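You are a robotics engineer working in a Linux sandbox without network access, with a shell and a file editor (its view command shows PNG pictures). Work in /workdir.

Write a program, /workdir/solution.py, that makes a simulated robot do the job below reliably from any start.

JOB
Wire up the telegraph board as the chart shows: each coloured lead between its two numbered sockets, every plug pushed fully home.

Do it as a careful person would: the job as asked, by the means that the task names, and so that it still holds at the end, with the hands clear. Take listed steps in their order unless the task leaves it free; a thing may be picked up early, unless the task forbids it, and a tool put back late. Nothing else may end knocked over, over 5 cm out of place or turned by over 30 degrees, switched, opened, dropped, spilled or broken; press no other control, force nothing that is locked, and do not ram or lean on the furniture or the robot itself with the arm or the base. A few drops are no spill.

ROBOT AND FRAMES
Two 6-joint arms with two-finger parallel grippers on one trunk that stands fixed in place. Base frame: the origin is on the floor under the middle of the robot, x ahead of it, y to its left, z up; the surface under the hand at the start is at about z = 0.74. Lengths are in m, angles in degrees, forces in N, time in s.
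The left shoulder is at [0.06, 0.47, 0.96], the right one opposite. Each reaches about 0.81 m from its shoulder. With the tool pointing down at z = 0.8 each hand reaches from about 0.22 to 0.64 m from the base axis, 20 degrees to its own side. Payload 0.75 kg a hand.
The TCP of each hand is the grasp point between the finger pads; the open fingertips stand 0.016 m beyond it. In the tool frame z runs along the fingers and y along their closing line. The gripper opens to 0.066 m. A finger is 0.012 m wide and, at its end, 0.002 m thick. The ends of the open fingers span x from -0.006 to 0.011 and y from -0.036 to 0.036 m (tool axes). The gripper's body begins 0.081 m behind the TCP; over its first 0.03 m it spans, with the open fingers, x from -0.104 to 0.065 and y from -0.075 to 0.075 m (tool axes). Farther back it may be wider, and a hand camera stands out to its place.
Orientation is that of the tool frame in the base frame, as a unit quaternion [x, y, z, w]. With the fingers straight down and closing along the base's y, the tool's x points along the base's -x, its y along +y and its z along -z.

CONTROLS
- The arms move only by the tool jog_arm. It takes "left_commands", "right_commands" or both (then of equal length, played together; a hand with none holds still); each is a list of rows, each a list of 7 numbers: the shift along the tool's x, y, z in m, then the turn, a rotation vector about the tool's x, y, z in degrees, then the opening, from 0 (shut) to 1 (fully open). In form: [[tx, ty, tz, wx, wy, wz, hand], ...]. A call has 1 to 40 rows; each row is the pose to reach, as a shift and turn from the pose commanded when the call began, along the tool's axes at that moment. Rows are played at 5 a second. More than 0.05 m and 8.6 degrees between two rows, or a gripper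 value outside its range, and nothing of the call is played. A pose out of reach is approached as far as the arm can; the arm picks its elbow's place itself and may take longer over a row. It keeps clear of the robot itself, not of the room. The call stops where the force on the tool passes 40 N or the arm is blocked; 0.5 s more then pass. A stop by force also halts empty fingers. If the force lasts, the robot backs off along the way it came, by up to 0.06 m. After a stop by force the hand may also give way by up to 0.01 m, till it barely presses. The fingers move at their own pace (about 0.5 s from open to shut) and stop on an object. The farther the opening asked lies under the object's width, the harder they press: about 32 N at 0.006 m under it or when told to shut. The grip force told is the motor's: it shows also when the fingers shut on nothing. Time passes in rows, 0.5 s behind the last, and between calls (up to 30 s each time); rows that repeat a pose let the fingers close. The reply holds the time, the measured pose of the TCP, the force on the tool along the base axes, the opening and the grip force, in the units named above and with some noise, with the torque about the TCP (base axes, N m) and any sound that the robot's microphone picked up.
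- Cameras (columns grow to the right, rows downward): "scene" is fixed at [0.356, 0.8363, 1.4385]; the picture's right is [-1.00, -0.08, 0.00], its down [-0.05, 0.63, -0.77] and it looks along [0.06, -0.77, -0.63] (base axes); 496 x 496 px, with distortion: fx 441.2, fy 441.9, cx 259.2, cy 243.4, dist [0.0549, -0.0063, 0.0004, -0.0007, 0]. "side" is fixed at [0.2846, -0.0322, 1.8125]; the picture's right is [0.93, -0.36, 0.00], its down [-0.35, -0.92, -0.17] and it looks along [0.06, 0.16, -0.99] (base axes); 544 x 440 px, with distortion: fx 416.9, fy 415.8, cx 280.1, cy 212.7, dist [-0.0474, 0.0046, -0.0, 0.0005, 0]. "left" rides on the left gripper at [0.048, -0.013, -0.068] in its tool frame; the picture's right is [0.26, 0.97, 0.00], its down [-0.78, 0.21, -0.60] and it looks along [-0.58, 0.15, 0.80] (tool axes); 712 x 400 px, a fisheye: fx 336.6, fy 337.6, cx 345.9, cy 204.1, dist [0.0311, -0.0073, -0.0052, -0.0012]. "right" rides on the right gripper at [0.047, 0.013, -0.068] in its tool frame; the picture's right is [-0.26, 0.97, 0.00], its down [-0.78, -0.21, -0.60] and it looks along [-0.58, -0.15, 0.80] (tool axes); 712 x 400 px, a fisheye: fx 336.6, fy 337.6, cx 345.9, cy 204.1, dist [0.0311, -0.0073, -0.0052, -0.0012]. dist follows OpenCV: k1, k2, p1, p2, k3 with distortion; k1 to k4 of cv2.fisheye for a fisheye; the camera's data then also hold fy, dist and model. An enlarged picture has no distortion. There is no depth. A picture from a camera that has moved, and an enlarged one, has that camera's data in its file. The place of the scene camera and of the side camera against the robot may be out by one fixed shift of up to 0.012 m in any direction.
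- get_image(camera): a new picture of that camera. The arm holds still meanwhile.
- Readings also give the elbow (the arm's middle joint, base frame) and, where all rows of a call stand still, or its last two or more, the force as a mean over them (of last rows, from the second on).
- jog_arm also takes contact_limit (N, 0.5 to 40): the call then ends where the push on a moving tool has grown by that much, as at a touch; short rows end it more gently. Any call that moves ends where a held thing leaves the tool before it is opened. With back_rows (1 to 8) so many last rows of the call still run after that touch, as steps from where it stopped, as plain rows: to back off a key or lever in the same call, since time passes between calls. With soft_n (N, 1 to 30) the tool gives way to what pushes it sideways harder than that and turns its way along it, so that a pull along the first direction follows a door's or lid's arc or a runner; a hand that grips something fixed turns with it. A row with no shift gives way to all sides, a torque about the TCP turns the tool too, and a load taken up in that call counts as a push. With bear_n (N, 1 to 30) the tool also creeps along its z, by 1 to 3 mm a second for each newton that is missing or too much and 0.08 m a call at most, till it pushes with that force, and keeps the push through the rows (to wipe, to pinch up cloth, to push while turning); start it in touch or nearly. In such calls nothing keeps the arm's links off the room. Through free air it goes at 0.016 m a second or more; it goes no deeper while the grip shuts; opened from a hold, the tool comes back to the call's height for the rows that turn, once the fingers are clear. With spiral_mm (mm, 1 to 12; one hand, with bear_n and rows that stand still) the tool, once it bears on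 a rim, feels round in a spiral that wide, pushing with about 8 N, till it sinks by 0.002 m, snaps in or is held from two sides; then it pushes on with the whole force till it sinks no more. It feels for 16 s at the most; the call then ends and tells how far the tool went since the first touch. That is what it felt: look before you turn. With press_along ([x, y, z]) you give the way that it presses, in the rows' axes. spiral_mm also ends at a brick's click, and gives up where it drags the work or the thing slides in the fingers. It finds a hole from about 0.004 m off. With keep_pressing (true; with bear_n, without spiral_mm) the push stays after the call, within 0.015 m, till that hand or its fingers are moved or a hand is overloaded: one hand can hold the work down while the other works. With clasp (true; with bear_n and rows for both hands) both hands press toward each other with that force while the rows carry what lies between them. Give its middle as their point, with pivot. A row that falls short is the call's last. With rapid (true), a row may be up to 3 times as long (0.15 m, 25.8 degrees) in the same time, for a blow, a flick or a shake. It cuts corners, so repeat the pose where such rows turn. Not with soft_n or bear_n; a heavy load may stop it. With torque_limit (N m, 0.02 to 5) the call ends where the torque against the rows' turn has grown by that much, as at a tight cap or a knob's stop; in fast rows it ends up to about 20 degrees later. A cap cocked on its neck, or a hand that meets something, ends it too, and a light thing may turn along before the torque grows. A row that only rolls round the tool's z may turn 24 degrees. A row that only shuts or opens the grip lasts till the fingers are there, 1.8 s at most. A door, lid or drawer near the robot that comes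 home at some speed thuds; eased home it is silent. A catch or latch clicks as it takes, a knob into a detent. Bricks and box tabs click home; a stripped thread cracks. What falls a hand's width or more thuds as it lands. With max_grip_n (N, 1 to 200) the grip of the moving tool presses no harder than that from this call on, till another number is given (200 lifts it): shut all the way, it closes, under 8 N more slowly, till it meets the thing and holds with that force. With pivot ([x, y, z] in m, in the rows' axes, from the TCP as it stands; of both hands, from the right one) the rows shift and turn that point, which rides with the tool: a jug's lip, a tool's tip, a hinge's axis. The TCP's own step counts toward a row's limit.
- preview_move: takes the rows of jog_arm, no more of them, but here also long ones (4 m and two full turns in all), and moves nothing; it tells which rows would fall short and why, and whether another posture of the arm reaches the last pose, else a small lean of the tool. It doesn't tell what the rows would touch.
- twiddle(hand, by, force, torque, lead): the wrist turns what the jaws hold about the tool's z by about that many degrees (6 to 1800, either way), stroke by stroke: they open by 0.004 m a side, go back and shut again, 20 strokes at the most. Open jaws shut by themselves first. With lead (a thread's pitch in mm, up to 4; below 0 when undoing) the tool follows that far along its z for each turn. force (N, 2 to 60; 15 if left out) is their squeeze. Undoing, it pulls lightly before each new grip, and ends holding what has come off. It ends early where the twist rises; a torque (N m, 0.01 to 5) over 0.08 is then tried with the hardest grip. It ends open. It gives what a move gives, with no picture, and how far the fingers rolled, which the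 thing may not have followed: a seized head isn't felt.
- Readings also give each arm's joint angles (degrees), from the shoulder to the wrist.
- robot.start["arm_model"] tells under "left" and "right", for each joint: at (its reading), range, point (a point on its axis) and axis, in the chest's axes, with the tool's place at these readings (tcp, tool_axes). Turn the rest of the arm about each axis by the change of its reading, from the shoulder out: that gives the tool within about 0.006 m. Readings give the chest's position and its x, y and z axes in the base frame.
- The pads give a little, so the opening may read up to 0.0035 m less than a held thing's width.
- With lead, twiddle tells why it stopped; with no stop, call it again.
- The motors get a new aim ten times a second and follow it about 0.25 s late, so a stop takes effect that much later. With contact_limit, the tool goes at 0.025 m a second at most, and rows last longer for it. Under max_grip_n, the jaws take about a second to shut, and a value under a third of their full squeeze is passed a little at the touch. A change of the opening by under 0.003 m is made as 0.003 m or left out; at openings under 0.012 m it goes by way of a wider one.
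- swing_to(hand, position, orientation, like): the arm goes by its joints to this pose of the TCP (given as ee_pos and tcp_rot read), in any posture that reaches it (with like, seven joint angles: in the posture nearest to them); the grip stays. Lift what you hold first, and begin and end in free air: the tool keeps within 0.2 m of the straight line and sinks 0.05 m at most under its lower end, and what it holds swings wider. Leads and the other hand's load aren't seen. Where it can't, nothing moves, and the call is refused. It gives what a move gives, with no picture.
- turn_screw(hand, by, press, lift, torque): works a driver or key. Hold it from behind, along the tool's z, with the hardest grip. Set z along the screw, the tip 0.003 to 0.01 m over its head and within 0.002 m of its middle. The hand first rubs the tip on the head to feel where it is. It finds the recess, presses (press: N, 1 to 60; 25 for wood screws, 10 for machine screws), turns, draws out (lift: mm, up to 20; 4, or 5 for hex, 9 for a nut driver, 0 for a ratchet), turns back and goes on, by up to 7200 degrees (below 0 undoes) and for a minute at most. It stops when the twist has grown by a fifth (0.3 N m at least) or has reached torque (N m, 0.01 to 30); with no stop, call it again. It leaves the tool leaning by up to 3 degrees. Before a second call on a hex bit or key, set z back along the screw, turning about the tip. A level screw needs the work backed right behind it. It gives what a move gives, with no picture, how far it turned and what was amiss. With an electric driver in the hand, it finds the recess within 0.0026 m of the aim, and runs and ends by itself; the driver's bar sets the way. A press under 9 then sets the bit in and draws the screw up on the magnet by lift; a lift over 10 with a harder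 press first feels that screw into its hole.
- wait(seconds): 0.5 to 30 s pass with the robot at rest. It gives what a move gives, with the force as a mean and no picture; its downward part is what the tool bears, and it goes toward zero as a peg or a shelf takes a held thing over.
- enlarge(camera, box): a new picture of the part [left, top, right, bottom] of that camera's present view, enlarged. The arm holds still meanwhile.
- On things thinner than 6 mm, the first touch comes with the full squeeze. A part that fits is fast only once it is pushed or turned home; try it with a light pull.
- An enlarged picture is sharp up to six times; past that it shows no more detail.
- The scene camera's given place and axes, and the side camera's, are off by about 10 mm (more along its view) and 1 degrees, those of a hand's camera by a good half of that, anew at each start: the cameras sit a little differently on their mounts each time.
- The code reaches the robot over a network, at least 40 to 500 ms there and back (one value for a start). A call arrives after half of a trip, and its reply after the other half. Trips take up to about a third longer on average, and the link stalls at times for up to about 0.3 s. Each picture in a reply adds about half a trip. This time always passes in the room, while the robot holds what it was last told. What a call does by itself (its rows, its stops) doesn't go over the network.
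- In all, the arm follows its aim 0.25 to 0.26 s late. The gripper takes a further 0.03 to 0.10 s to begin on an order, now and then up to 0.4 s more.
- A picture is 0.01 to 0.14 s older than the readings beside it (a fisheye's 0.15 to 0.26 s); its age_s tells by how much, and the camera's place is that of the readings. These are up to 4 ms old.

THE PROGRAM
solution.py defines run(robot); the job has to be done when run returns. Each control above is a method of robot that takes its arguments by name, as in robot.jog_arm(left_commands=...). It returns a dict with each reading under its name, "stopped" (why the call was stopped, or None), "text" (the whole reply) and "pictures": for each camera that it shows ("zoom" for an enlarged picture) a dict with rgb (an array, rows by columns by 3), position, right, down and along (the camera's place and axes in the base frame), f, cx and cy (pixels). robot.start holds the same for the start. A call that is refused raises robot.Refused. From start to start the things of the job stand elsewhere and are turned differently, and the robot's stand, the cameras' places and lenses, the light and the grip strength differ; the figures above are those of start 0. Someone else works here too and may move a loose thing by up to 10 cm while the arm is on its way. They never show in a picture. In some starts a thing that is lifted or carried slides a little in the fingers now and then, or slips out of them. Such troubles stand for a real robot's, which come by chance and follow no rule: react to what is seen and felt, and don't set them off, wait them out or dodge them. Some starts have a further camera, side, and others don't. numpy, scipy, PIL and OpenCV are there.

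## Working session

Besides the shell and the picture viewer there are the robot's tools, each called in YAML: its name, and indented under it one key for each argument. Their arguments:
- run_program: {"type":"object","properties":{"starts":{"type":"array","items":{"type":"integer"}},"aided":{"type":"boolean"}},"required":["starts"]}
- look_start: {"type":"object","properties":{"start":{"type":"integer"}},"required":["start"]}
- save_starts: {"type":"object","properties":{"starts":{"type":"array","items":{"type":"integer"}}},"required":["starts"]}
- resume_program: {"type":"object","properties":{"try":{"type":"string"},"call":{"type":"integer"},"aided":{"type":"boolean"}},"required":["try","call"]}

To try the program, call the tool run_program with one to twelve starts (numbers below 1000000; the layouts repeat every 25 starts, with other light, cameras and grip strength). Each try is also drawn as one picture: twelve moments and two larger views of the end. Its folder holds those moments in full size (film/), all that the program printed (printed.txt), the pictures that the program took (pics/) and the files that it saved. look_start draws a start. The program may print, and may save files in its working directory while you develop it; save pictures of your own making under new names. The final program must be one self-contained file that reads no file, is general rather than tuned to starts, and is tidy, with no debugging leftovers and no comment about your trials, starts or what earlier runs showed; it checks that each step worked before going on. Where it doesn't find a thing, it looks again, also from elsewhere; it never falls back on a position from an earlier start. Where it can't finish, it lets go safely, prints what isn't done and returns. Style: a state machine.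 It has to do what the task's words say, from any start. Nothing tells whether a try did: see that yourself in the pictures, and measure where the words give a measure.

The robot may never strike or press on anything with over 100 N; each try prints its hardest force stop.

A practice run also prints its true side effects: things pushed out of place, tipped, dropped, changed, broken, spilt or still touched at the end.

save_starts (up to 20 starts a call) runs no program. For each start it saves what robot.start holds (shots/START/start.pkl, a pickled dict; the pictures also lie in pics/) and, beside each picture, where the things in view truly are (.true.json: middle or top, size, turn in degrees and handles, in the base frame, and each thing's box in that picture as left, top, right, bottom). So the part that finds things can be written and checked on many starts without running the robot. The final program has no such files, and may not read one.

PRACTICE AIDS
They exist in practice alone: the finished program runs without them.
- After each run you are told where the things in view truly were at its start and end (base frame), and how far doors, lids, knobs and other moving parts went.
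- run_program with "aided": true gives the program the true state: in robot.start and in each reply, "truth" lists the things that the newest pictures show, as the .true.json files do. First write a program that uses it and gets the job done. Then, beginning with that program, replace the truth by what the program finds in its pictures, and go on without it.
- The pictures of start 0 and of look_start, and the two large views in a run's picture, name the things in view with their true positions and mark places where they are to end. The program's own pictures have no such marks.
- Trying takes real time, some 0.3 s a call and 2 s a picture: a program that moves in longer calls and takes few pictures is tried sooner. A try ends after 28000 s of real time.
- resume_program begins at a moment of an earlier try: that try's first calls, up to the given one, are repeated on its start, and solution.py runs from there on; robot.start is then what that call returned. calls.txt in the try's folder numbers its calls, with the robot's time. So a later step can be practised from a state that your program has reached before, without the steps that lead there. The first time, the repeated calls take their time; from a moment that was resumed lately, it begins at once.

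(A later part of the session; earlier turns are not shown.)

```bash
cd /workdir && cat src/g_job.py
```

```text
# ---------------------------------------------------------------- the job

LEAD_ORDER = ("white", "green", "blue", "yellow", "red")
MOST_SETBACKS = 10
MOST_FORCE = 36  # N, just under the robot's own stop
# What is tried, one after the other, whenever a pin stops in its socket: the force in N, and how far
# the plug is rocked to the side and up.
EFFORTS = ((9, 0, 0), (14, 0, 0), (18, 0, 0), (20, 0, 1.5), (20, 0, -1.5), (20, 1.5, 0), (20, -1.5, 0),
           (25, 0, 0), (30, 0, 1), (30, 0, -1), (30, 0, 0))

Seat = namedtuple("Seat", "plan socket outlook")  # outlook: a pose of the hand that shows the plug


class Job:
    """The state machine. Each state is a method that returns the next state, or None at the end."""

    def __init__(self, robot):
        self.link = Link(robot)
        self.arms = [Arm(self.link, hand) for hand in HANDS]
        self.board = Board(self.arms)
        self.table = Table(self.board)
        self.planner = Planner(self.board, self.table)
        self.arm = None  # the arm at work; the other one is parked
        self.wiring = []  # each socket's colour
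        self.seated = {}  # a Seat for each socket that has a plug in it
        self.home = set()  # those of them whose plug is pushed fully home
        self.colour = self.plan = self.held = self.socket = None
        self.setbacks = Counter()
        self.inspections = 0

    def run(self):
        state = self.calibrate
        while state:
            try:
                state = state()
            except Trouble as trouble:
                print(f"{state.__name__}: {trouble}")
                self.setbacks[self.colour] += 1
                if state == self.finish:
                    break
                state = self.finish if self.setbacks[self.colour] > MOST_SETBACKS + 3 else self.recover
        self.report()

    # states

    def calibrate(self):
        """Find the board, and fit each arm and its camera to views of the sockets and the fingers."""
        for arm in self.arms:
            if arm in self.board.finger_maps:
                continue
            self.use(arm)
            arm.opening = 1.0
            views = [self.first_sight(arm)]
            for depth, y, z, heading, tilt, lean in (
                    (0.17, 0.10, 0.90, -25, 30, 10), (0.10, 0.06, 0.83, 20, 35, 0), (0.09, 0.18, 0.84, -30, 12, -15),
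                    (0.18, 0.22, 0.86, -5, 30, 15), (0.10, 0.30, 0.84, -40, 22, 0), (0.09, 0.27, 0.86, 15, 20, 15),
                    (0.14, 0.15, 0.95, -60, 15, 0), (0.14, 0.12, 0.88, 45, 20, -10), (0.06, 0.17, 0.81, 0, 22, 0)):
                pose = Pose([self.board.face.p[0] - depth, arm.side * (y - 0.03) + 0.03, z],
                            attitude(self.board.heading + arm.side * heading, tilt, arm.side * lean))
                if arm.ease(pose) > 0 and self.board.clearance(pose, FULL_OPENING) > 0.012:
                    arm.move(pose, pause=2)
                    views.append(arm.look())
                    if self.board.note_sockets(views[-1]):
                        self.board.fit()
            self.board.note_fingers(views)
            if self.board.fit() > 2:
                self.board.forget()
                raise Trouble("the views of the board do not agree")
        return self.study_chart

    def study_chart(self):
        for arm in sorted(self.arms, key=lambda arm: arm is not self.arm):
            for y, sight, distance in itertools.product((0.05, -0.03, 0.12), (0.02, 0.0), (0.5, 0.58)):
                plane = self.board.face @ Pose([0.26, y, 0.12], np.eye(3))
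                pose = self.planner.vantage(arm, plane.p, distance, (55, 45, 35), PAD_END + [sight, 0, 0])
                if pose:
                    self.use(arm).opening = 1.0
                    arm.move(pose, pause=2)
                    self.wiring = read_chart(arm.look(), plane)
                    if self.wiring:
                        return self.choose_lead
        raise Trouble("the chart could not be read")

    def choose_lead(self):
        for self.colour in LEAD_ORDER:
            if self.free_sockets() and self.setbacks[self.colour] <= MOST_SETBACKS:
                return self.find_plug
        self.colour = None
        return self.inspect

    def find_plug(self):
        """Look for a loose plug of the lead, where one was seen last and then everywhere, and plan its way."""
        for place in self.search_places():
            plugs = self.look_at(place)
            if not plugs:
                continue
            self.plan = self.make_plan(plugs)
            if self.plan and self.plan.spot:
                self.look_at(self.plan.spot.outward(PLUG_MIDDLE), self.plan.grip.arm)
                self.plan = self.make_plan(plugs)
            if self.plan:
                return self.pick_up
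        raise Trouble(f"no {self.colour} plug was found within reach")

    def pick_up(self):
        grip = self.plan.grip
        arm, plug = self.use(grip.arm), self.plan.plug
        arm.opening = VIEW_WIDTH / FULL_OPENING
        for _ in range(3):
            tool = grasp_pose(grip, plug)
            if self.planner.grip_cost(grip, plug) == np.inf:
                raise Trouble("the plug does not lie as planned")
            arm.move(drawn_back(tool, HOVER + 0.03), drawn_back(tool, HOVER), pause=1)
            middle = plug.outward(PLUG_MIDDLE)
            found = self.table.survey(arm.look_closely(middle, 0.1), middle, 0.06, [self.colour], self.seated)
            if not found[self.colour]:
                raise Trouble("the plug is not under the hand")
            plug = min(found[self.colour], key=lambda other: np.linalg.norm(other.outward(PLUG_MIDDLE) - middle))
            wanted = grasp_pose(grip, plug)
            if (np.linalg.norm(drawn_back(wanted, HOVER).p - arm.pose.p) < 0.012
                    and angle_between(wanted.R[:, 1], arm.pose.R[:, 1]) < 5):
                break
        else:
            raise Trouble("the hand does not get in line with the plug")
        point, width = self.planner.finger_places(plug)
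        arm.opening = width / FULL_OPENING
        self.lower(grasp_pose(grip, plug, point, width))
        self.grasp(plug)
        self.lift()
        return self.lay_down if self.plan.spot else self.insert

    def lay_down(self):
        arm, tool = self.arm, grasp_pose(self.plan.grip, self.plan.spot)
        self.check_hold()
        arm.move(tool.shifted(UP * (CARRY_HEIGHT - PLUG_RADIUS)))
        self.lower(tool, 0.008)
        self.let_go()
        self.table.last_seen[self.colour].insert(0, self.plan.spot.outward(PLUG_MIDDLE))
        self.setbacks[self.colour] += 0.5
        return self.choose_lead

    def insert(self):
        """Bring the plug before its socket, measure both in one picture and push; if it jams, aim anew."""
        arm, index = self.arm, self.plan.socket
        self.socket, lean = self.board.socket(index), self.planner.approach(arm, self.held, index)[1]
        gap = PIN_LENGTH + STANDOFF
        arm.move(socket_pose(self.socket, self.held, lean, gap + 0.027, CARRY_HEIGHT - SOCKET_HEIGHT))
        for y, z in ((0, 0), (0, 0), (0, 1.5), (0, -1.5), (1.5, 0), (-1.5, 0), (0, 3), (0, -3)):
            for _ in range(3):
                way_in = [socket_pose(self.socket, self.held, lean, gap + more) for more in (0.018, 0)]
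                arm.move(*way_in, step=0.012, pause=1)
                arm.settle(way_in[-1], 0.004)
                self.socket = self.measure(self.socket)
                plug = self.socket.inverse() @ arm.pose @ self.held
                if angle_between(plug.R[:, 0], [1, 0, 0]) < 4 and np.linalg.norm(plug.outward(PIN_TIP)[1:]) < 0.006:
                    break
            if self.board.clearance(socket_pose(self.socket, self.held, lean, 0.006), arm.width) < 0.001:
                raise Trouble("the plug is held too near its pin")
            if self.push(np.array([0, y, z]) / 1000):
                self.seated[index] = Seat(self.plan, self.socket, drawn_back(arm.pose, HOVER))
                self.let_go()
                return self.confirm
        raise Trouble(f"the pin does not find socket {index + 1}")

    def confirm(self):
        """Check that the plug is home, by its snap and in a picture; if it is not, take it again and push on."""
        arm, index = self.arm, self.plan.socket
        held = usual_hold(self.plan.grip.tilt)
        for attempt in range(5):
            plug = self.plug_in(index)
            gap = -plug.p[0] if plug else 0.0 if index in self.home else 0.004
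            if gap < (0.003 if index in self.home else 0.001 if attempt > 1 else -np.inf):
                self.home.add(index)
                return self.choose_lead
            self.home.discard(index)
            tool = socket_pose(self.socket, held, self.planner.approach(arm, held, index)[1], gap + 0.003)
            arm.opening = GRASP_WIDTH / FULL_OPENING
            arm.move(drawn_back(tool, HOVER))
            self.lower(tool)
            arm.set_fingers(0)
            if arm.width < 0.008:
                del self.seated[index]
                raise Trouble(f"the plug has left socket {index + 1}")
            self.held = squeezed(arm.pose.inverse() @ self.socket @ (plug or Pose([-gap, 0, 0], np.eye(3))))
            self.push(ZERO)
            self.let_go()
        raise Trouble(f"the plug does not go home in socket {index + 1}")

    def inspect(self):
        """Look at every plug once more, as the later leads may have pulled at it."""
        self.inspections += 1
        for index in sorted(self.seated, key=lambda index: (self.seated[index].plan.grip.arm is not self.arm, index)):
            self.plan, self.socket, outlook = self.seated[index]
            self.use(self.plan.grip.arm).opening = VIEW_WIDTH / FULL_OPENING
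            self.arm.move(self.arm.pose.shifted(0.02 * UP), outlook.shifted(0.02 * UP), outlook, pause=1)
            plug = self.plug_in(index)
            if plug.p[0] < -0.003 if plug else self.link.sounds["pop"]:
                self.home.discard(index)
            if index not in self.home and self.inspections <= 6:
                self.colour = self.wiring[index]
                return self.confirm
        return self.finish

    def recover(self):
        """Get the hand clear, and put down what it still holds."""
        arm = self.arm
        if self.held and arm.width > 0.008:
            arm.relax()
            if (arm.pose @ self.held).p[2] > self.board.table + 0.02:
                arm.move(arm.pose.shifted(-0.02 * self.board.face.R[:, 0]), step=0.01)
            self.lift()
            self.plan = self.planner.relay(arm.pose @ self.held, self.free_sockets(), self.anchor(),
                                           grips=[(0.0, self.plan.grip)]) or self.plan._replace(spot=self.plan.plug)
            return self.lay_down
        if arm:
            self.let_go()
        if len(self.board.finger_maps) < 2 or not self.wiring:
            return self.calibrate if self.setbacks[None] < 3 else self.finish
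        return self.choose_lead

    def finish(self):
        if self.held:
            self.let_go()
        self.use(None)

    def report(self):
        if not self.wiring:
            print("Not done: no lead is wired, as the board or the chart was not found.")
        for index, colour in enumerate(self.wiring or []):
            if index not in self.home:
                print(f"Not done: the {colour} plug is not home in socket {index + 1}.")

    # looking

    def first_sight(self, arm):
        """Look for the row of sockets from afar, from one place after another."""
        for x, z, heading, tilt in ((0.32, 0.97, 0, 32), (0.32, 0.97, 8, 24), (0.30, 1.0, -8, 38),
                                    (0.27, 1.02, 15, 30), (0.27, 1.02, -15, 22), (0.27, 0.94, 0, 42)):
            pose = Pose([x, 0.04 + 0.08 * arm.side, z], attitude(heading, tilt))
            if arm.ease(pose) > 0:
                arm.move(pose, pause=2)
                view = arm.look()
                arm.grey = table_grey(view)
                if self.board.note_sockets(view):
                    self.board.fit()
                    return view
        raise Trouble(f"the {arm.hand} camera does not find the board")

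    def free_sockets(self):
        return [index for index, colour in enumerate(self.wiring) if colour == self.colour and index not in self.seated]

    def anchor(self):
        """Where the cord leaves the lead's seated plug, if one is seated."""
        return next((self.board.socket(index).outward(PLUG_TAIL)
                     for index in self.seated if self.wiring[index] == self.colour), None)

    def search_places(self):
        anchor = self.anchor()
        known = list(self.table.last_seen[self.colour])
        grid = [self.board.face.outward([x, y, PLUG_RADIUS - SOCKET_HEIGHT])
                for x in (-0.1, -0.19) for y in np.arange(-0.42, 0.43, 0.105)]
        if anchor is not None:
            known = [anchor + capped(place - anchor, CORD_LENGTH) for place in known]
            grid = [place for place in grid if np.linalg.norm(place - anchor) < CORD_LENGTH + 0.08]
        start = known[0] if known else self.arm.pose.p
        pending = known + sorted(grid, key=lambda place: np.linalg.norm(place - start) - place[0])
        visited = []
        while pending:
            visited.append(pending.pop(0))
            yield visited[-1]
            pending = [place for place in self.table.last_seen[self.colour] + pending
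                       if all(np.linalg.norm(place - other) > 0.04 for other in visited)]

    def look_at(self, place, arm=None):
        """Survey the table around a place; returns the lead's loose plugs there."""
        arm = arm or max(self.arms, key=lambda arm: arm.side * place[1] + 0.1 * (arm is self.arm))
        pose = self.planner.vantage(arm, place, 0.25)
        if not pose:
            return []
        self.use(arm).opening = 1.0
        arm.move(pose, pause=1)
        colours = {colour for index, colour in enumerate(self.wiring) if index not in self.seated}
        return self.table.survey(arm.look(), place, 0.18, colours, self.seated)[self.colour]

    def make_plan(self, plugs):
        """Choose a plug and its way. The left plug goes to the left socket, so that the cord makes no loop."""
        plans = []
        for plug in plugs:
            sockets, middle, crossing = self.free_sockets(), plug.outward(PLUG_MIDDLE), 0.0
            partners = [place for place in self.table.last_seen[self.colour] if np.linalg.norm(place - middle) > 0.01]
            if partners and len(sockets) > 1:
                side = np.sign(middle[1] - partners[0][1])
                sockets = sockets[:1] if side > 0 else sockets[1:]
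                crossing = 40 * max(0.0, side * (partners[0] - self.board.socket(sockets[0]).p)[1] + 0.03)
            plan = self.planner.direct(plug, sockets)
            plans.append((crossing + 2 * self.planner.clutter_cost(plug) + (plan.cost if plan else 5), plug, sockets, plan))
        for _, plug, sockets, plan in sorted(plans, key=lambda entry: entry[0]):
            plan = plan or self.planner.relay(plug, sockets, self.anchor())
            if plan:
                return plan
        return None

    def measure(self, socket):
        """Measure the plug in the fingers, where it may have slid, and the socket before it; returns the socket."""
        arm, fits = self.arm, []
        self.check_hold()
        view = arm.look_closely((arm.pose @ self.held).outward(0.2 * PIN_TIP), 0.085)

        def between_pads(plug):
            now = view.tool.inverse() @ plug
            shift = now.outward(GRIP_POINT) - expected.outward(GRIP_POINT)
            return [*(shift / [0.002, 0.0003, 0.002]), *(expected.R.T @ now.R[:, 0])[1:] / [0.01, 0.05]]

        for slide in (0, 0.005, -0.005, 0.01, -0.01, 0.015):
            expected = self.held @ Pose([slide, 0, 0], np.eye(3))
            fits.append(fit_plug(view, view.tool @ expected, self.colour, between_pads))
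            if fits[-1][1] > 0.75:
                break
        plug, agreement = max(fits, key=lambda fit: fit[1])
        if agreement < 0.5:
            raise Trouble("the plug does not sit in the fingers as it should")
        self.held = squeezed(view.tool.inverse() @ plug)
        return fit_ring(view, socket, plug.outward(PLUG_HULL)) or socket

    def plug_in(self, index):
        """Look at a socket; returns its plug in the socket's frame, or None if the picture shows none."""
        view = self.arm.look_closely(self.socket.outward(PLUG_MIDDLE), 0.085)
        socket = self.socket = fit_ring(view, self.socket, self.socket.outward(PLUG_HULL)) or self.socket

        def in_socket(plug):
            return [*socket.inward(plug.p)[1:] / 0.0001, *(socket.R.T @ plug.R[:, 0])[1:] / 0.03]

        fits = [fit_plug(view, socket @ Pose([-gap, 0, 0], np.eye(3)), self.wiring[index], in_socket)
                for gap in (0, 0.005, 0.01)]
        plug, agreement = max(fits, key=lambda fit: fit[1])
        return socket.inverse() @ plug if agreement > 0.55 else None

    # moving

    def use(self, arm):
        """Make an arm the one at work, and park the other."""
        for other in self.arms:
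            if other is not arm and self.arm in (other, None):
                here = other.pose
                other.move(here.shifted(UP * max(0.0, 0.86 - here.p[2])),
                           Pose([0.33, other.side * 0.45, 1.0], attitude(0, 0)))
        self.arm = arm
        return arm

    def lower(self, tool, leeway=0.0045):
        """Go along the fingers to a pose, in small steps at the end, and stop at a touch."""
        arm, way, goal = self.arm, tool.R[:, 2], tool.outward(PAD_END)
        arm.move(drawn_back(tool, 0.028), drawn_back(tool, 0.018), step=0.015)
        miss, lag, waits = goal - arm.pose.outward(PAD_END), 0.0, 0
        for _ in range(12):
            left = way @ miss
            if left < 0.0007 or lag > 0.004:
                break
            step = min(left, 0.006)
            if 0.012 < left < 0.02 and np.linalg.norm(miss - left * way) > 0.0017 and waits < 3:
                step, waits = 0.0007, waits + 1
            arm.creep(PAD_END, goal, way, step)
            miss = goal - arm.pose.outward(PAD_END)
            gained = left - way @ miss
            lag = lag + step - gained if gained < 0.5 * step else 0.0
        if lag > 0.001:
            arm.relax()
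        if way @ miss > leeway:
            raise Trouble("something is in the fingers' way")

    def grasp(self, plug):
        """Shut the fingers on a plug. If they catch a cord beside it too, shut them again higher up."""
        arm = self.arm
        arm.set_fingers(0)
        if arm.width > 0.0126:
            arm.set_fingers(0.021)
            arm.settle(arm.pose.shifted(0.0035 * UP), 0.001)
            arm.set_fingers(0)
        if not 0.0095 < arm.width < 0.013:
            raise Trouble(f"the fingers shut to {1000 * arm.width:.1f} mm, which is not a plug")
        self.held = squeezed(arm.pose.inverse() @ plug)

    def check_hold(self):
        if self.arm.width < 0.008:
            raise Trouble("the plug has left the fingers")

    def lift(self):
        """Draw the held plug's pin out from under any cord, then raise it, without stretching its own cord."""
        arm, anchor, plug = self.arm, self.anchor(), self.arm.pose @ self.held
        tail = plug.outward(PLUG_TAIL)
        goal = self.board.face.inward(tail - 0.02 * plug.R[:, 0])
        goal = self.board.face.outward([min(goal[0], -0.09), goal[1], CARRY_HEIGHT - SOCKET_HEIGHT])
        if anchor is not None:
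            goal = anchor + capped(goal - anchor, CORD_LENGTH - 0.04)
        path = [arm.pose.shifted(shift) for shift in (0.004 * UP, 0.008 * UP - 0.018 * plug.R[:, 0], goal - tail)]
        if min(map(arm.ease, path)) < 0 or self.board.clearance(path[1], arm.width) < 0.004:
            path = [arm.pose.shifted(UP * (goal - tail)[2])]
        arm.move(*path, step=0.02)
        self.check_hold()

    def push(self, aim):
        """Steer the pin into the socket and press it home; False if it jams outside."""
        arm, socket, way, tip = self.arm, self.socket, self.socket.R[:, 0], self.held.outward(PIN_TIP)

        def place():
            return socket.inward(arm.pose.outward(tip)) - aim

        def turn(side=0.0, up=0.0):
            miss = np.cross(arm.pose.R @ self.held.R[:, 0], socket.R @ [1, np.radians(side), np.radians(up)])
            return 0.8 * capped(miss, 0.05) * (np.linalg.norm(miss) > np.radians(0.4))

        idle, waits, snaps = arm.force, 0, self.link.sounds["snap"]
        for _ in range(20):
            depth, *aside = place()
            if depth < -0.003:
                idle = arm.force
            if depth > 0.004 or way @ (arm.force - idle) > 3.5:
                break
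            step = np.clip(-0.4 * depth, 0.003, 0.006)
            if -0.006 < depth < -0.0015 and np.linalg.norm(aside) > 0.0008 and waits < 4:
                step, waits = 0.0007, waits + 1
            arm.creep(tip, socket.outward(aim), way, step, turn() * (depth < -0.007))
        effort = 0
        try:
            for _ in range(20):
                force, *rock = EFFORTS[effort]
                before = place()[0]
                arm.press(self.held.p, idle + min(force, MOST_FORCE - way @ idle) * way, turn(*rock))
                depth, *aside = place()
                effort += depth - before < 0.0015
                if (self.link.sounds["snap"] > snaps or effort >= (len(EFFORTS) if depth > 0.0045 else 3)
                        or depth > PIN_LENGTH + 0.004 or np.linalg.norm(aside) > 0.005
                        or self.board.clearance(arm.pose, arm.width) < 0.0005):
                    break
            arm.relax()
        except Trouble:
            self.check_hold()
        if self.link.sounds["snap"] > snaps:
            self.home.add(self.plan.socket)
        return self.plan.socket in self.home or place()[0] > 0.0045

    def let_go(self):
        arm = self.arm
        if arm.opening == 0:
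            arm.set_fingers(0.026)
        self.held = None
        arm.move(drawn_back(arm.pose, HOVER), step=0.015, pause=1)


def run(robot):
    Job(robot).run()
```

```bash
cd /workdir && cat src/f_plan.py src/z_dev.py
```

```text
# ---------------------------------------------------------------- planning

GRASP_WIDTH, VIEW_WIDTH = 0.028, 0.05
GRIP_POINT = np.array([-0.0145, 0.0, 0.0])  # on the plug's axis
PAD_END = np.array([FINGER_MIDDLE, 0.0, FINGER_END])
HOVER, CARRY_HEIGHT, STANDOFF = 0.04, 0.07, 0.02
TILTS = (22, 28, 18, 35)

Grip = namedtuple("Grip", "arm tilt lean turn")  # with a turn of 180 the hand faces the plug's cord
Plan = namedtuple("Plan", "cost plug grip socket spot")  # to a socket, or else to a spot on the table


def grasp_pose(grip, plug, point=GRIP_POINT, width=GRASP_WIDTH):
    """The tool's pose around a lying plug, with the fingertips just off the table."""
    R = attitude(heading_of(plug.R[:, 0]) + grip.turn, grip.tilt, grip.lean)
    lowest = ((both_fingers(FINGERTIP, width) - PAD_END) @ R[2]).min()
    depth = (0.0005 - PLUG_RADIUS - lowest) / R[2, 2]
    return Pose(plug.outward(point) + depth * R[:, 2] - R @ PAD_END, R)


def drawn_back(tool, distance):
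    return tool.shifted(-distance * tool.R[:, 2])


def squeezed(held):
    """A plug's pose in the tool's frame once the pads have centred it and lined it up."""
    x, y = unit(held.R[:, 0] * [1, 0, 1]), np.array([0.0, 1.0, 0.0])
    R = np.stack([x, y, np.cross(x, y)], 1)
    return Pose(held.outward(GRIP_POINT) * [1, 0, 1] - R @ GRIP_POINT, R)


def usual_hold(tilt):
    plug = Pose(np.zeros(3), np.eye(3))
    return squeezed(grasp_pose(Grip(None, tilt, 0, 0), plug).inverse())


def socket_pose(socket, held, lean, gap, rise=0.0):
    """The tool's pose that has a held plug in line with a socket, a gap short of home."""
    return socket @ Pose([-gap, 0, rise], about([1, 0, 0], lean)) @ held.inverse()


class Planner:
    """Chooses hands, grips and places by what the arms can reach and what is in the way."""

    def __init__(self, board, table):
        self.board, self.table = board, table
        self.approaches = {}

    def vantage(self, arm, target, distance, tilts=(-5, 5, -15, 15, 25, 35), sight=PAD_END):
        """A pose whose camera sees a target from this distance, in line with a point of the tool."""
        for tilt, heading in itertools.product(tilts, (0, -20, -40, -60)):
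            R = attitude(heading * arm.side, tilt)
            pose = Pose(target - R @ (arm.mount.p + distance * unit(sight - arm.mount.p)), R)
            if arm.ease(pose) > 0.3 and self.board.clearance(pose, FULL_OPENING) > 0.02:
                return pose
        return None

    def approach(self, arm, held, index):
        """The cost of bringing a held plug to a socket, and the lean to do it with."""
        options = [(np.inf, 0)]
        for lean in range(-25, 26, 5):
            poses = [socket_pose(self.board.socket(index), held, lean, *where)
                     for where in ((0, 0), (-0.012, 0), (0.06, 0.033))]
            ease = min(map(arm.ease, poses))
            if ease > 0.1 and self.board.clearance(poses[0], GRASP_WIDTH) > 0.004:
                options.append((3 * (1 - ease) ** 2 + (lean / 20) ** 2, lean))
        return min(options)

    def usual_approach(self, arm, tilt, index):
        if (arm, tilt, index) not in self.approaches:
            self.approaches[arm, tilt, index] = self.approach(arm, usual_hold(tilt), index)
        return self.approaches[arm, tilt, index]

    def grip_cost(self, grip, plug):
        tool = grasp_pose(grip, plug)
        ease = grip.arm.ease(tool)
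        if ease < 0.1 or grip.arm.ease(drawn_back(tool, HOVER)) < 0.1:
            return np.inf
        if self.board.clearance(tool, GRASP_WIDTH) < 0.004:
            return np.inf
        return 1.5 * (1 - ease) ** 2 + 0.03 * abs(grip.tilt - TILTS[0]) + 0.12 * abs(grip.lean) + grip.turn / 180

    def clutter_cost(self, plug, point=GRIP_POINT, width=GRASP_WIDTH):
        """How much lies where the fingers would come down and shut beside a plug."""
        aside = np.arange(0.0095, width / 2 + 0.004, 0.001)
        zone = np.stack(np.meshgrid(np.linspace(-0.007, 0.007, 8), np.r_[aside, -aside], 0), -1)
        return np.sort(self.table.clutter_at(plug.outward(point + zone)), axis=None)[-6:].mean()

    def finger_places(self, plug):
        """Where along a lying plug to take it, and with which opening."""
        options = [(GRIP_POINT + [shift, 0, 0], width, 40 * abs(shift) + 30 * (GRASP_WIDTH - width))
                   for shift in (0, -0.003, -0.006, -0.009) for width in (GRASP_WIDTH, 0.023, 0.019)]
        return min(options, key=lambda option: option[2] + self.clutter_cost(plug, *option[:2]))[:2]

    def direct(self, plug, sockets, leans=(0, -5, 5, -10, 10)):
        """The best plan that takes a plug straight to one of these sockets, or None."""
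        plans = []
        for arm, tilt, index in itertools.product(self.board.arms, TILTS, sockets):
            cost = self.usual_approach(arm, tilt, index)[0]
            if cost < np.inf:
                grips = [Grip(arm, tilt, lean, 0) for lean in leans]
                plans += [Plan(cost + self.grip_cost(grip, plug), plug, grip, index, None) for grip in grips]
        return cheapest(plans)

    def relay(self, plug, sockets, anchor, grips=None):
        """The best plan that lays a plug down where it can be taken to one of these sockets, or None."""
        if grips is None:
            grips = itertools.starmap(Grip, itertools.product(
                self.board.arms, (*TILTS, 8), (0, -5, 5, -10, 10, -15, 15), (0, 180)))
            grips = sorted(((self.grip_cost(grip, plug), grip) for grip in grips), key=lambda pair: pair[0])
            grips = [pair for pair in grips if pair[0] < np.inf][:10]
        bed = np.stack(np.meshgrid(np.arange(-0.045, 0.02, 0.003), np.arange(-0.015, 0.016, 0.003), 0), -1)
        spots = []
        for x, y, heading in itertools.product(np.arange(-0.2, -0.06, 0.02), np.arange(-0.4, 0.41, 0.02), (-30, 0, 30)):
            spot = self.board.face @ Pose([x, y, PLUG_RADIUS - SOCKET_HEIGHT], about(UP, heading))
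            if anchor is None or np.linalg.norm(spot.outward(PLUG_TAIL) - anchor) < CORD_LENGTH - 0.06:
                spots.append((3 * self.clutter_cost(spot) + 10 * self.table.clutter_at(spot.outward(bed)).mean()
                              + 3 * np.linalg.norm(spot.p - plug.p) + abs(heading) / 100 + 10 * max(0, -0.15 - x), spot))
        best = None
        for cost, spot in sorted(spots, key=lambda pair: pair[0]):
            if best and cost >= best.cost:
                break
            plan = cheapest(Plan(cost + own + self.grip_cost(grip, spot), plug, grip, None, spot) for own, grip in grips)
            if plan and not (best and plan.cost >= best.cost):
                onward = self.direct(spot, sockets, leans=(0,))
                rest = onward.cost if onward else 12 + 20 * abs(spot.p[1])
                best = cheapest(filter(None, [best, plan._replace(cost=plan.cost + rest)]))
        return best


def cheapest(plans):
    return min((plan for plan in plans if plan.cost < np.inf), key=lambda plan: plan.cost, default=None)


# ================= development harness (not part of the final program)
import pickle as _pk, builtins as _b, time as _time, traceback as _tb, os as _os, sys as _sys
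_LOG = []; _PICS = {}; _OUT = open("out.txt", "w"); _N = [0]; _SNAP = {}; _J = [None]; _NOTES = {}; _BASE = [0]
np.set_printoptions(precision=1, suppress=True, linewidth=200)
def _say(*a): _b.print(f"[{_N[0]}]", *a, file=_OUT, flush=True)
def print(*a):
    _say('!!', *a); _b.print(f"[{_N[0]}]", *a)
_call = Link.call
def _logged(self, name, **k):
    r = _call(self, name, **k); _N[0] += 1
    _LOG.append((_N[0], name, k, {a: b for a, b in self.readings.items() if a not in ("pictures", "arm_model")}, r.get("heard"), _sys._getframe(2).f_code.co_name))
    if r.get("heard") and r["heard"] != "snap": _say("HEARD", r["heard"])
    for c, p in r["pictures"].items():
        _PICS[_N[0]] = dict({a: b for a, b in p.items() if a != "rgb"}, cam=k.get("camera"), box=k.get("box"))
    return r
Link.call = _logged
def _mm(v): return np.round(1000 * np.asarray(v), 1)
def _pl(p): return f"{_mm(p.outward(PLUG_MIDDLE)).round()} h{heading_of(p.R[:, 0]):.0f}" if p else None
def _hd(h): return f"{_mm(h.outward(GRIP_POINT))[[0, 2]]} p{np.degrees(np.arcsin(h.R[2, 0])):.1f}"
def _freeze(j):
    def A(a): return a and a.hand
    def PL(p): return p and tuple(p._replace(grip=(A(p.grip.arm), *p.grip[1:]), plug=_P(p.plug), spot=_P(p.spot)))
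    plan = PL(j.plan)
    return dict(values=j.board.values, arm=A(j.arm), wiring=j.wiring, colour=j.colour, plan=plan, held=_P(j.held), socket=_P(j.socket), home=set(j.home),
                seated={k: (PL(a), _P(p), _P(s)) for k, (a, p, s) in j.seated.items()}, setbacks=dict(j.setbacks), last={k: list(v) for k, v in j.table.last_seen.items()},
                arms=[(a.grey, a.lead, a.opening) for a in j.arms], clutter=(j.table.clutter * 255).astype(np.uint8)[::2, ::2], ncal=len(j.board.finger_maps))
def _P(p): return p and (p.p, p.R)
def _thaw(j, d):
    def A(h): return h and j.arms[HANDS.index(h)]
    def P(p): return p and Pose(*p)
    j.board.adopt(d['values']); j.arm = A(d['arm']); j.wiring = d['wiring']; j.colour = d['colour']; j.held = P(d['held']); j.socket = P(d['socket']); j.home = set(d['home'])
    def PL(t): c, plug, g, s, spot = t; return Plan(c, P(plug), Grip(A(g[0]), *g[1:]), s, P(spot))
    j.plan = d['plan'] and PL(d['plan'])
    j.seated = {k: Seat(PL(a), P(p), P(s)) for k, (a, p, s) in d['seated'].items()}; j.setbacks = Counter(d['setbacks']); j.table.last_seen = d['last']
    for a, (g, l, o) in zip(j.arms, d['arms']): a.grey, a.lead, a.opening = g, l, o
    j.table.clutter = cv2.resize(d['clutter'], j.table.SIZE[::-1]).astype(np.float32) / 255
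    j.board.finger_maps = {a: None for a in j.arms[:d['ncal']]}
def _wrap(owner, name, after=None, before=None):
    f = getattr(owner, name) if not isinstance(owner, dict) else owner[name]
    def g(*a, **k):
        memo = before(*a, **k) if before else None
        r = f(*a, **k)
        if after: after(r, memo, *a, **k)
        return r
    g.__name__ = name
    if isinstance(owner, dict): owner[name] = g
    else: setattr(owner, name, g)
class _Stop(Exception): pass
def _state(name):
    def before(j):
        _SNAP[_N[0]] = name, _freeze(j)
        if _DEV.get('stop') and _DEV['stop'](j, name) or _N[0] > _DEV.get('most', 800): raise _Stop()
        if name in ('pick_up', 'lay_down'):
            p = j.plan; g = p.grip
            _say(name, j.colour, g.arm.hand, g[1:], _pl(p.plug), '->', p.socket + 1 if p.spot is None else _pl(p.spot), f'cost {p.cost:.1f}')
        elif name == 'study_chart':
            _say('face', _mm(j.board.face.p), round(j.board.heading, 2))
        elif name in ('recover', 'inspect', 'finish'): _say(name)
    _wrap(Job, name, None, before)
for _n in 'calibrate study_chart choose_lead find_plug pick_up lay_down insert confirm inspect recover finish'.split(): _state(_n)
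_LAST = {}
def _fitted(r, m, view, guess, colour, prior):
    _LAST.setdefault('fits', []).append(r); _NOTES.setdefault(_N[0], []).append((prior.__name__, colour, _P(guess), _P(r[0]), r[1]))
_wrap(globals(), 'fit_plug', _fitted)
def _ring(r, m, view, socket, cover):
    _LAST['ring'] = r and _mm(socket.inward(r.p)); _NOTES.setdefault(_N[0], []).append(('ring', None, _P(socket), _P(r), 0))
_wrap(globals(), 'fit_ring', _ring)
_wrap(Job, 'measure', lambda r, m, j, s: _say('  measure', _hd(m), '->', _hd(j.held), f"ag {max(n[4] for n in _NOTES[_N[0]]):.2f}/{len(_NOTES[_N[0]]) - 1} ring", _LAST['ring'], 'tip', _mm(r.inward((j.arm.pose @ j.held).outward(PIN_TIP)))), lambda j, s: j.held)
_wrap(Job, 'plug_in', lambda r, m, j, i: _say('  gap', i + 1, r and _mm(-r.p[0]), r and np.degrees(r.R[1:, 0]), 'ag', [round(float(f[1]), 2) for f in _LAST['fits'][-3:]], 'ring', _LAST['ring']))
_wrap(Job, 'grasp', lambda r, m, j, plug: _say('  grasp w', j.arm.width, j.arm.reading('grasp_force'), 'off', _mm(m.outward(GRIP_POINT)), 'plug dz', _mm(plug.outward(PLUG_MIDDLE)[2] - j.board.table - PLUG_RADIUS), 'open', _mm(_LAST['open'])),
      lambda j, plug: (_LAST.update(open=j.arm.width), j.arm.pose.inverse() @ plug)[1])
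_TR = []
def _creep(r, m, arm, point, goal, way, step, turn=None): _TR.append((step, arm.pose.outward(point), None, arm.force, goal, way))
_wrap(Arm, 'creep', _creep)
_wrap(Arm, 'press', lambda r, m, arm, point, force, turn: _TR.append((None, arm.pose.outward(_J[0].held.outward(PIN_TIP)), force, arm.force)))
def _pushed(r, m, j, aim):
    socket = j.socket
    T = np.array([socket.inward(t[1]) for t in _TR]); k = sum(t[0] is not None for t in _TR); e = np.argmin(np.abs(T[:, 0] + 0.0005))
    _say('  push', j.plan.socket + 1, 'aim', _mm(aim[1:]), 'IN' if r else 'JAM', 'snap' if j.plan.socket in j.home else 'SILENT', 'n', k, len(T) - k, 'entry', _mm(T[e]), 'idle', _TR[max(k - 3, 0)][3][0].round(),
         ' '.join(f'{1000 * p[0]:.1f}/{t[3][0]:.0f}' for p, t in zip(T[max(k - 1, 0):], _TR[max(k - 1, 0):])))
_wrap(Job, 'push', _pushed, lambda j, aim: _TR.clear())
def _lowered(r, m, j, *a):
    if _DEV.get('lower'): _say('  lower', [(float(_mm(t[0])), float(_mm(t[5] @ (t[4] - t[1])))) for t in _TR])
_wrap(Job, 'lower', _lowered, lambda j, *a: _TR.clear())
def run(robot):
    t = _time.process_time(); first = None
    try:
        if 'arm_model' not in robot.start:
            now = robot.start; src = _DEV['resume']
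            old = _pk.load(open(f'/workdir/runs/{src[0]}/log.pkl', 'rb'))
            robot.start = old['start']; j = Job(robot); j.link.readings.update(now)
            name, d = old['snap'][src[1]]; _thaw(j, d); _N[0] = src[1]
            for a in j.arms: a.read_joints()
            j.calibrate = getattr(j, src[2] if len(src) > 2 else name)
            if _DEV.get('prepare'): _DEV['prepare'](j)
        else: j = Job(robot)
        _J[0] = j; j.run()
    except _Stop: pass
    except Exception:
        _say(_tb.format_exc()); _b.print(_tb.format_exc()[-1200:])
    finally:
        _say("cpu", _time.process_time() - t, 'home', sorted(k + 1 for k in _J[0].home), 't', _J[0].link.readings['t'])
        st = dict(robot.start); st['pictures'] = {h: dict(st['pictures'][h], rgb=np.zeros(st['pictures'][h]['rgb'].shape[:2], bool)) for h in HANDS}
        _pk.dump(dict(log=_LOG, pics=_PICS, start=st, snap=_SNAP, notes=_NOTES), open("log.pkl", "wb"))
```

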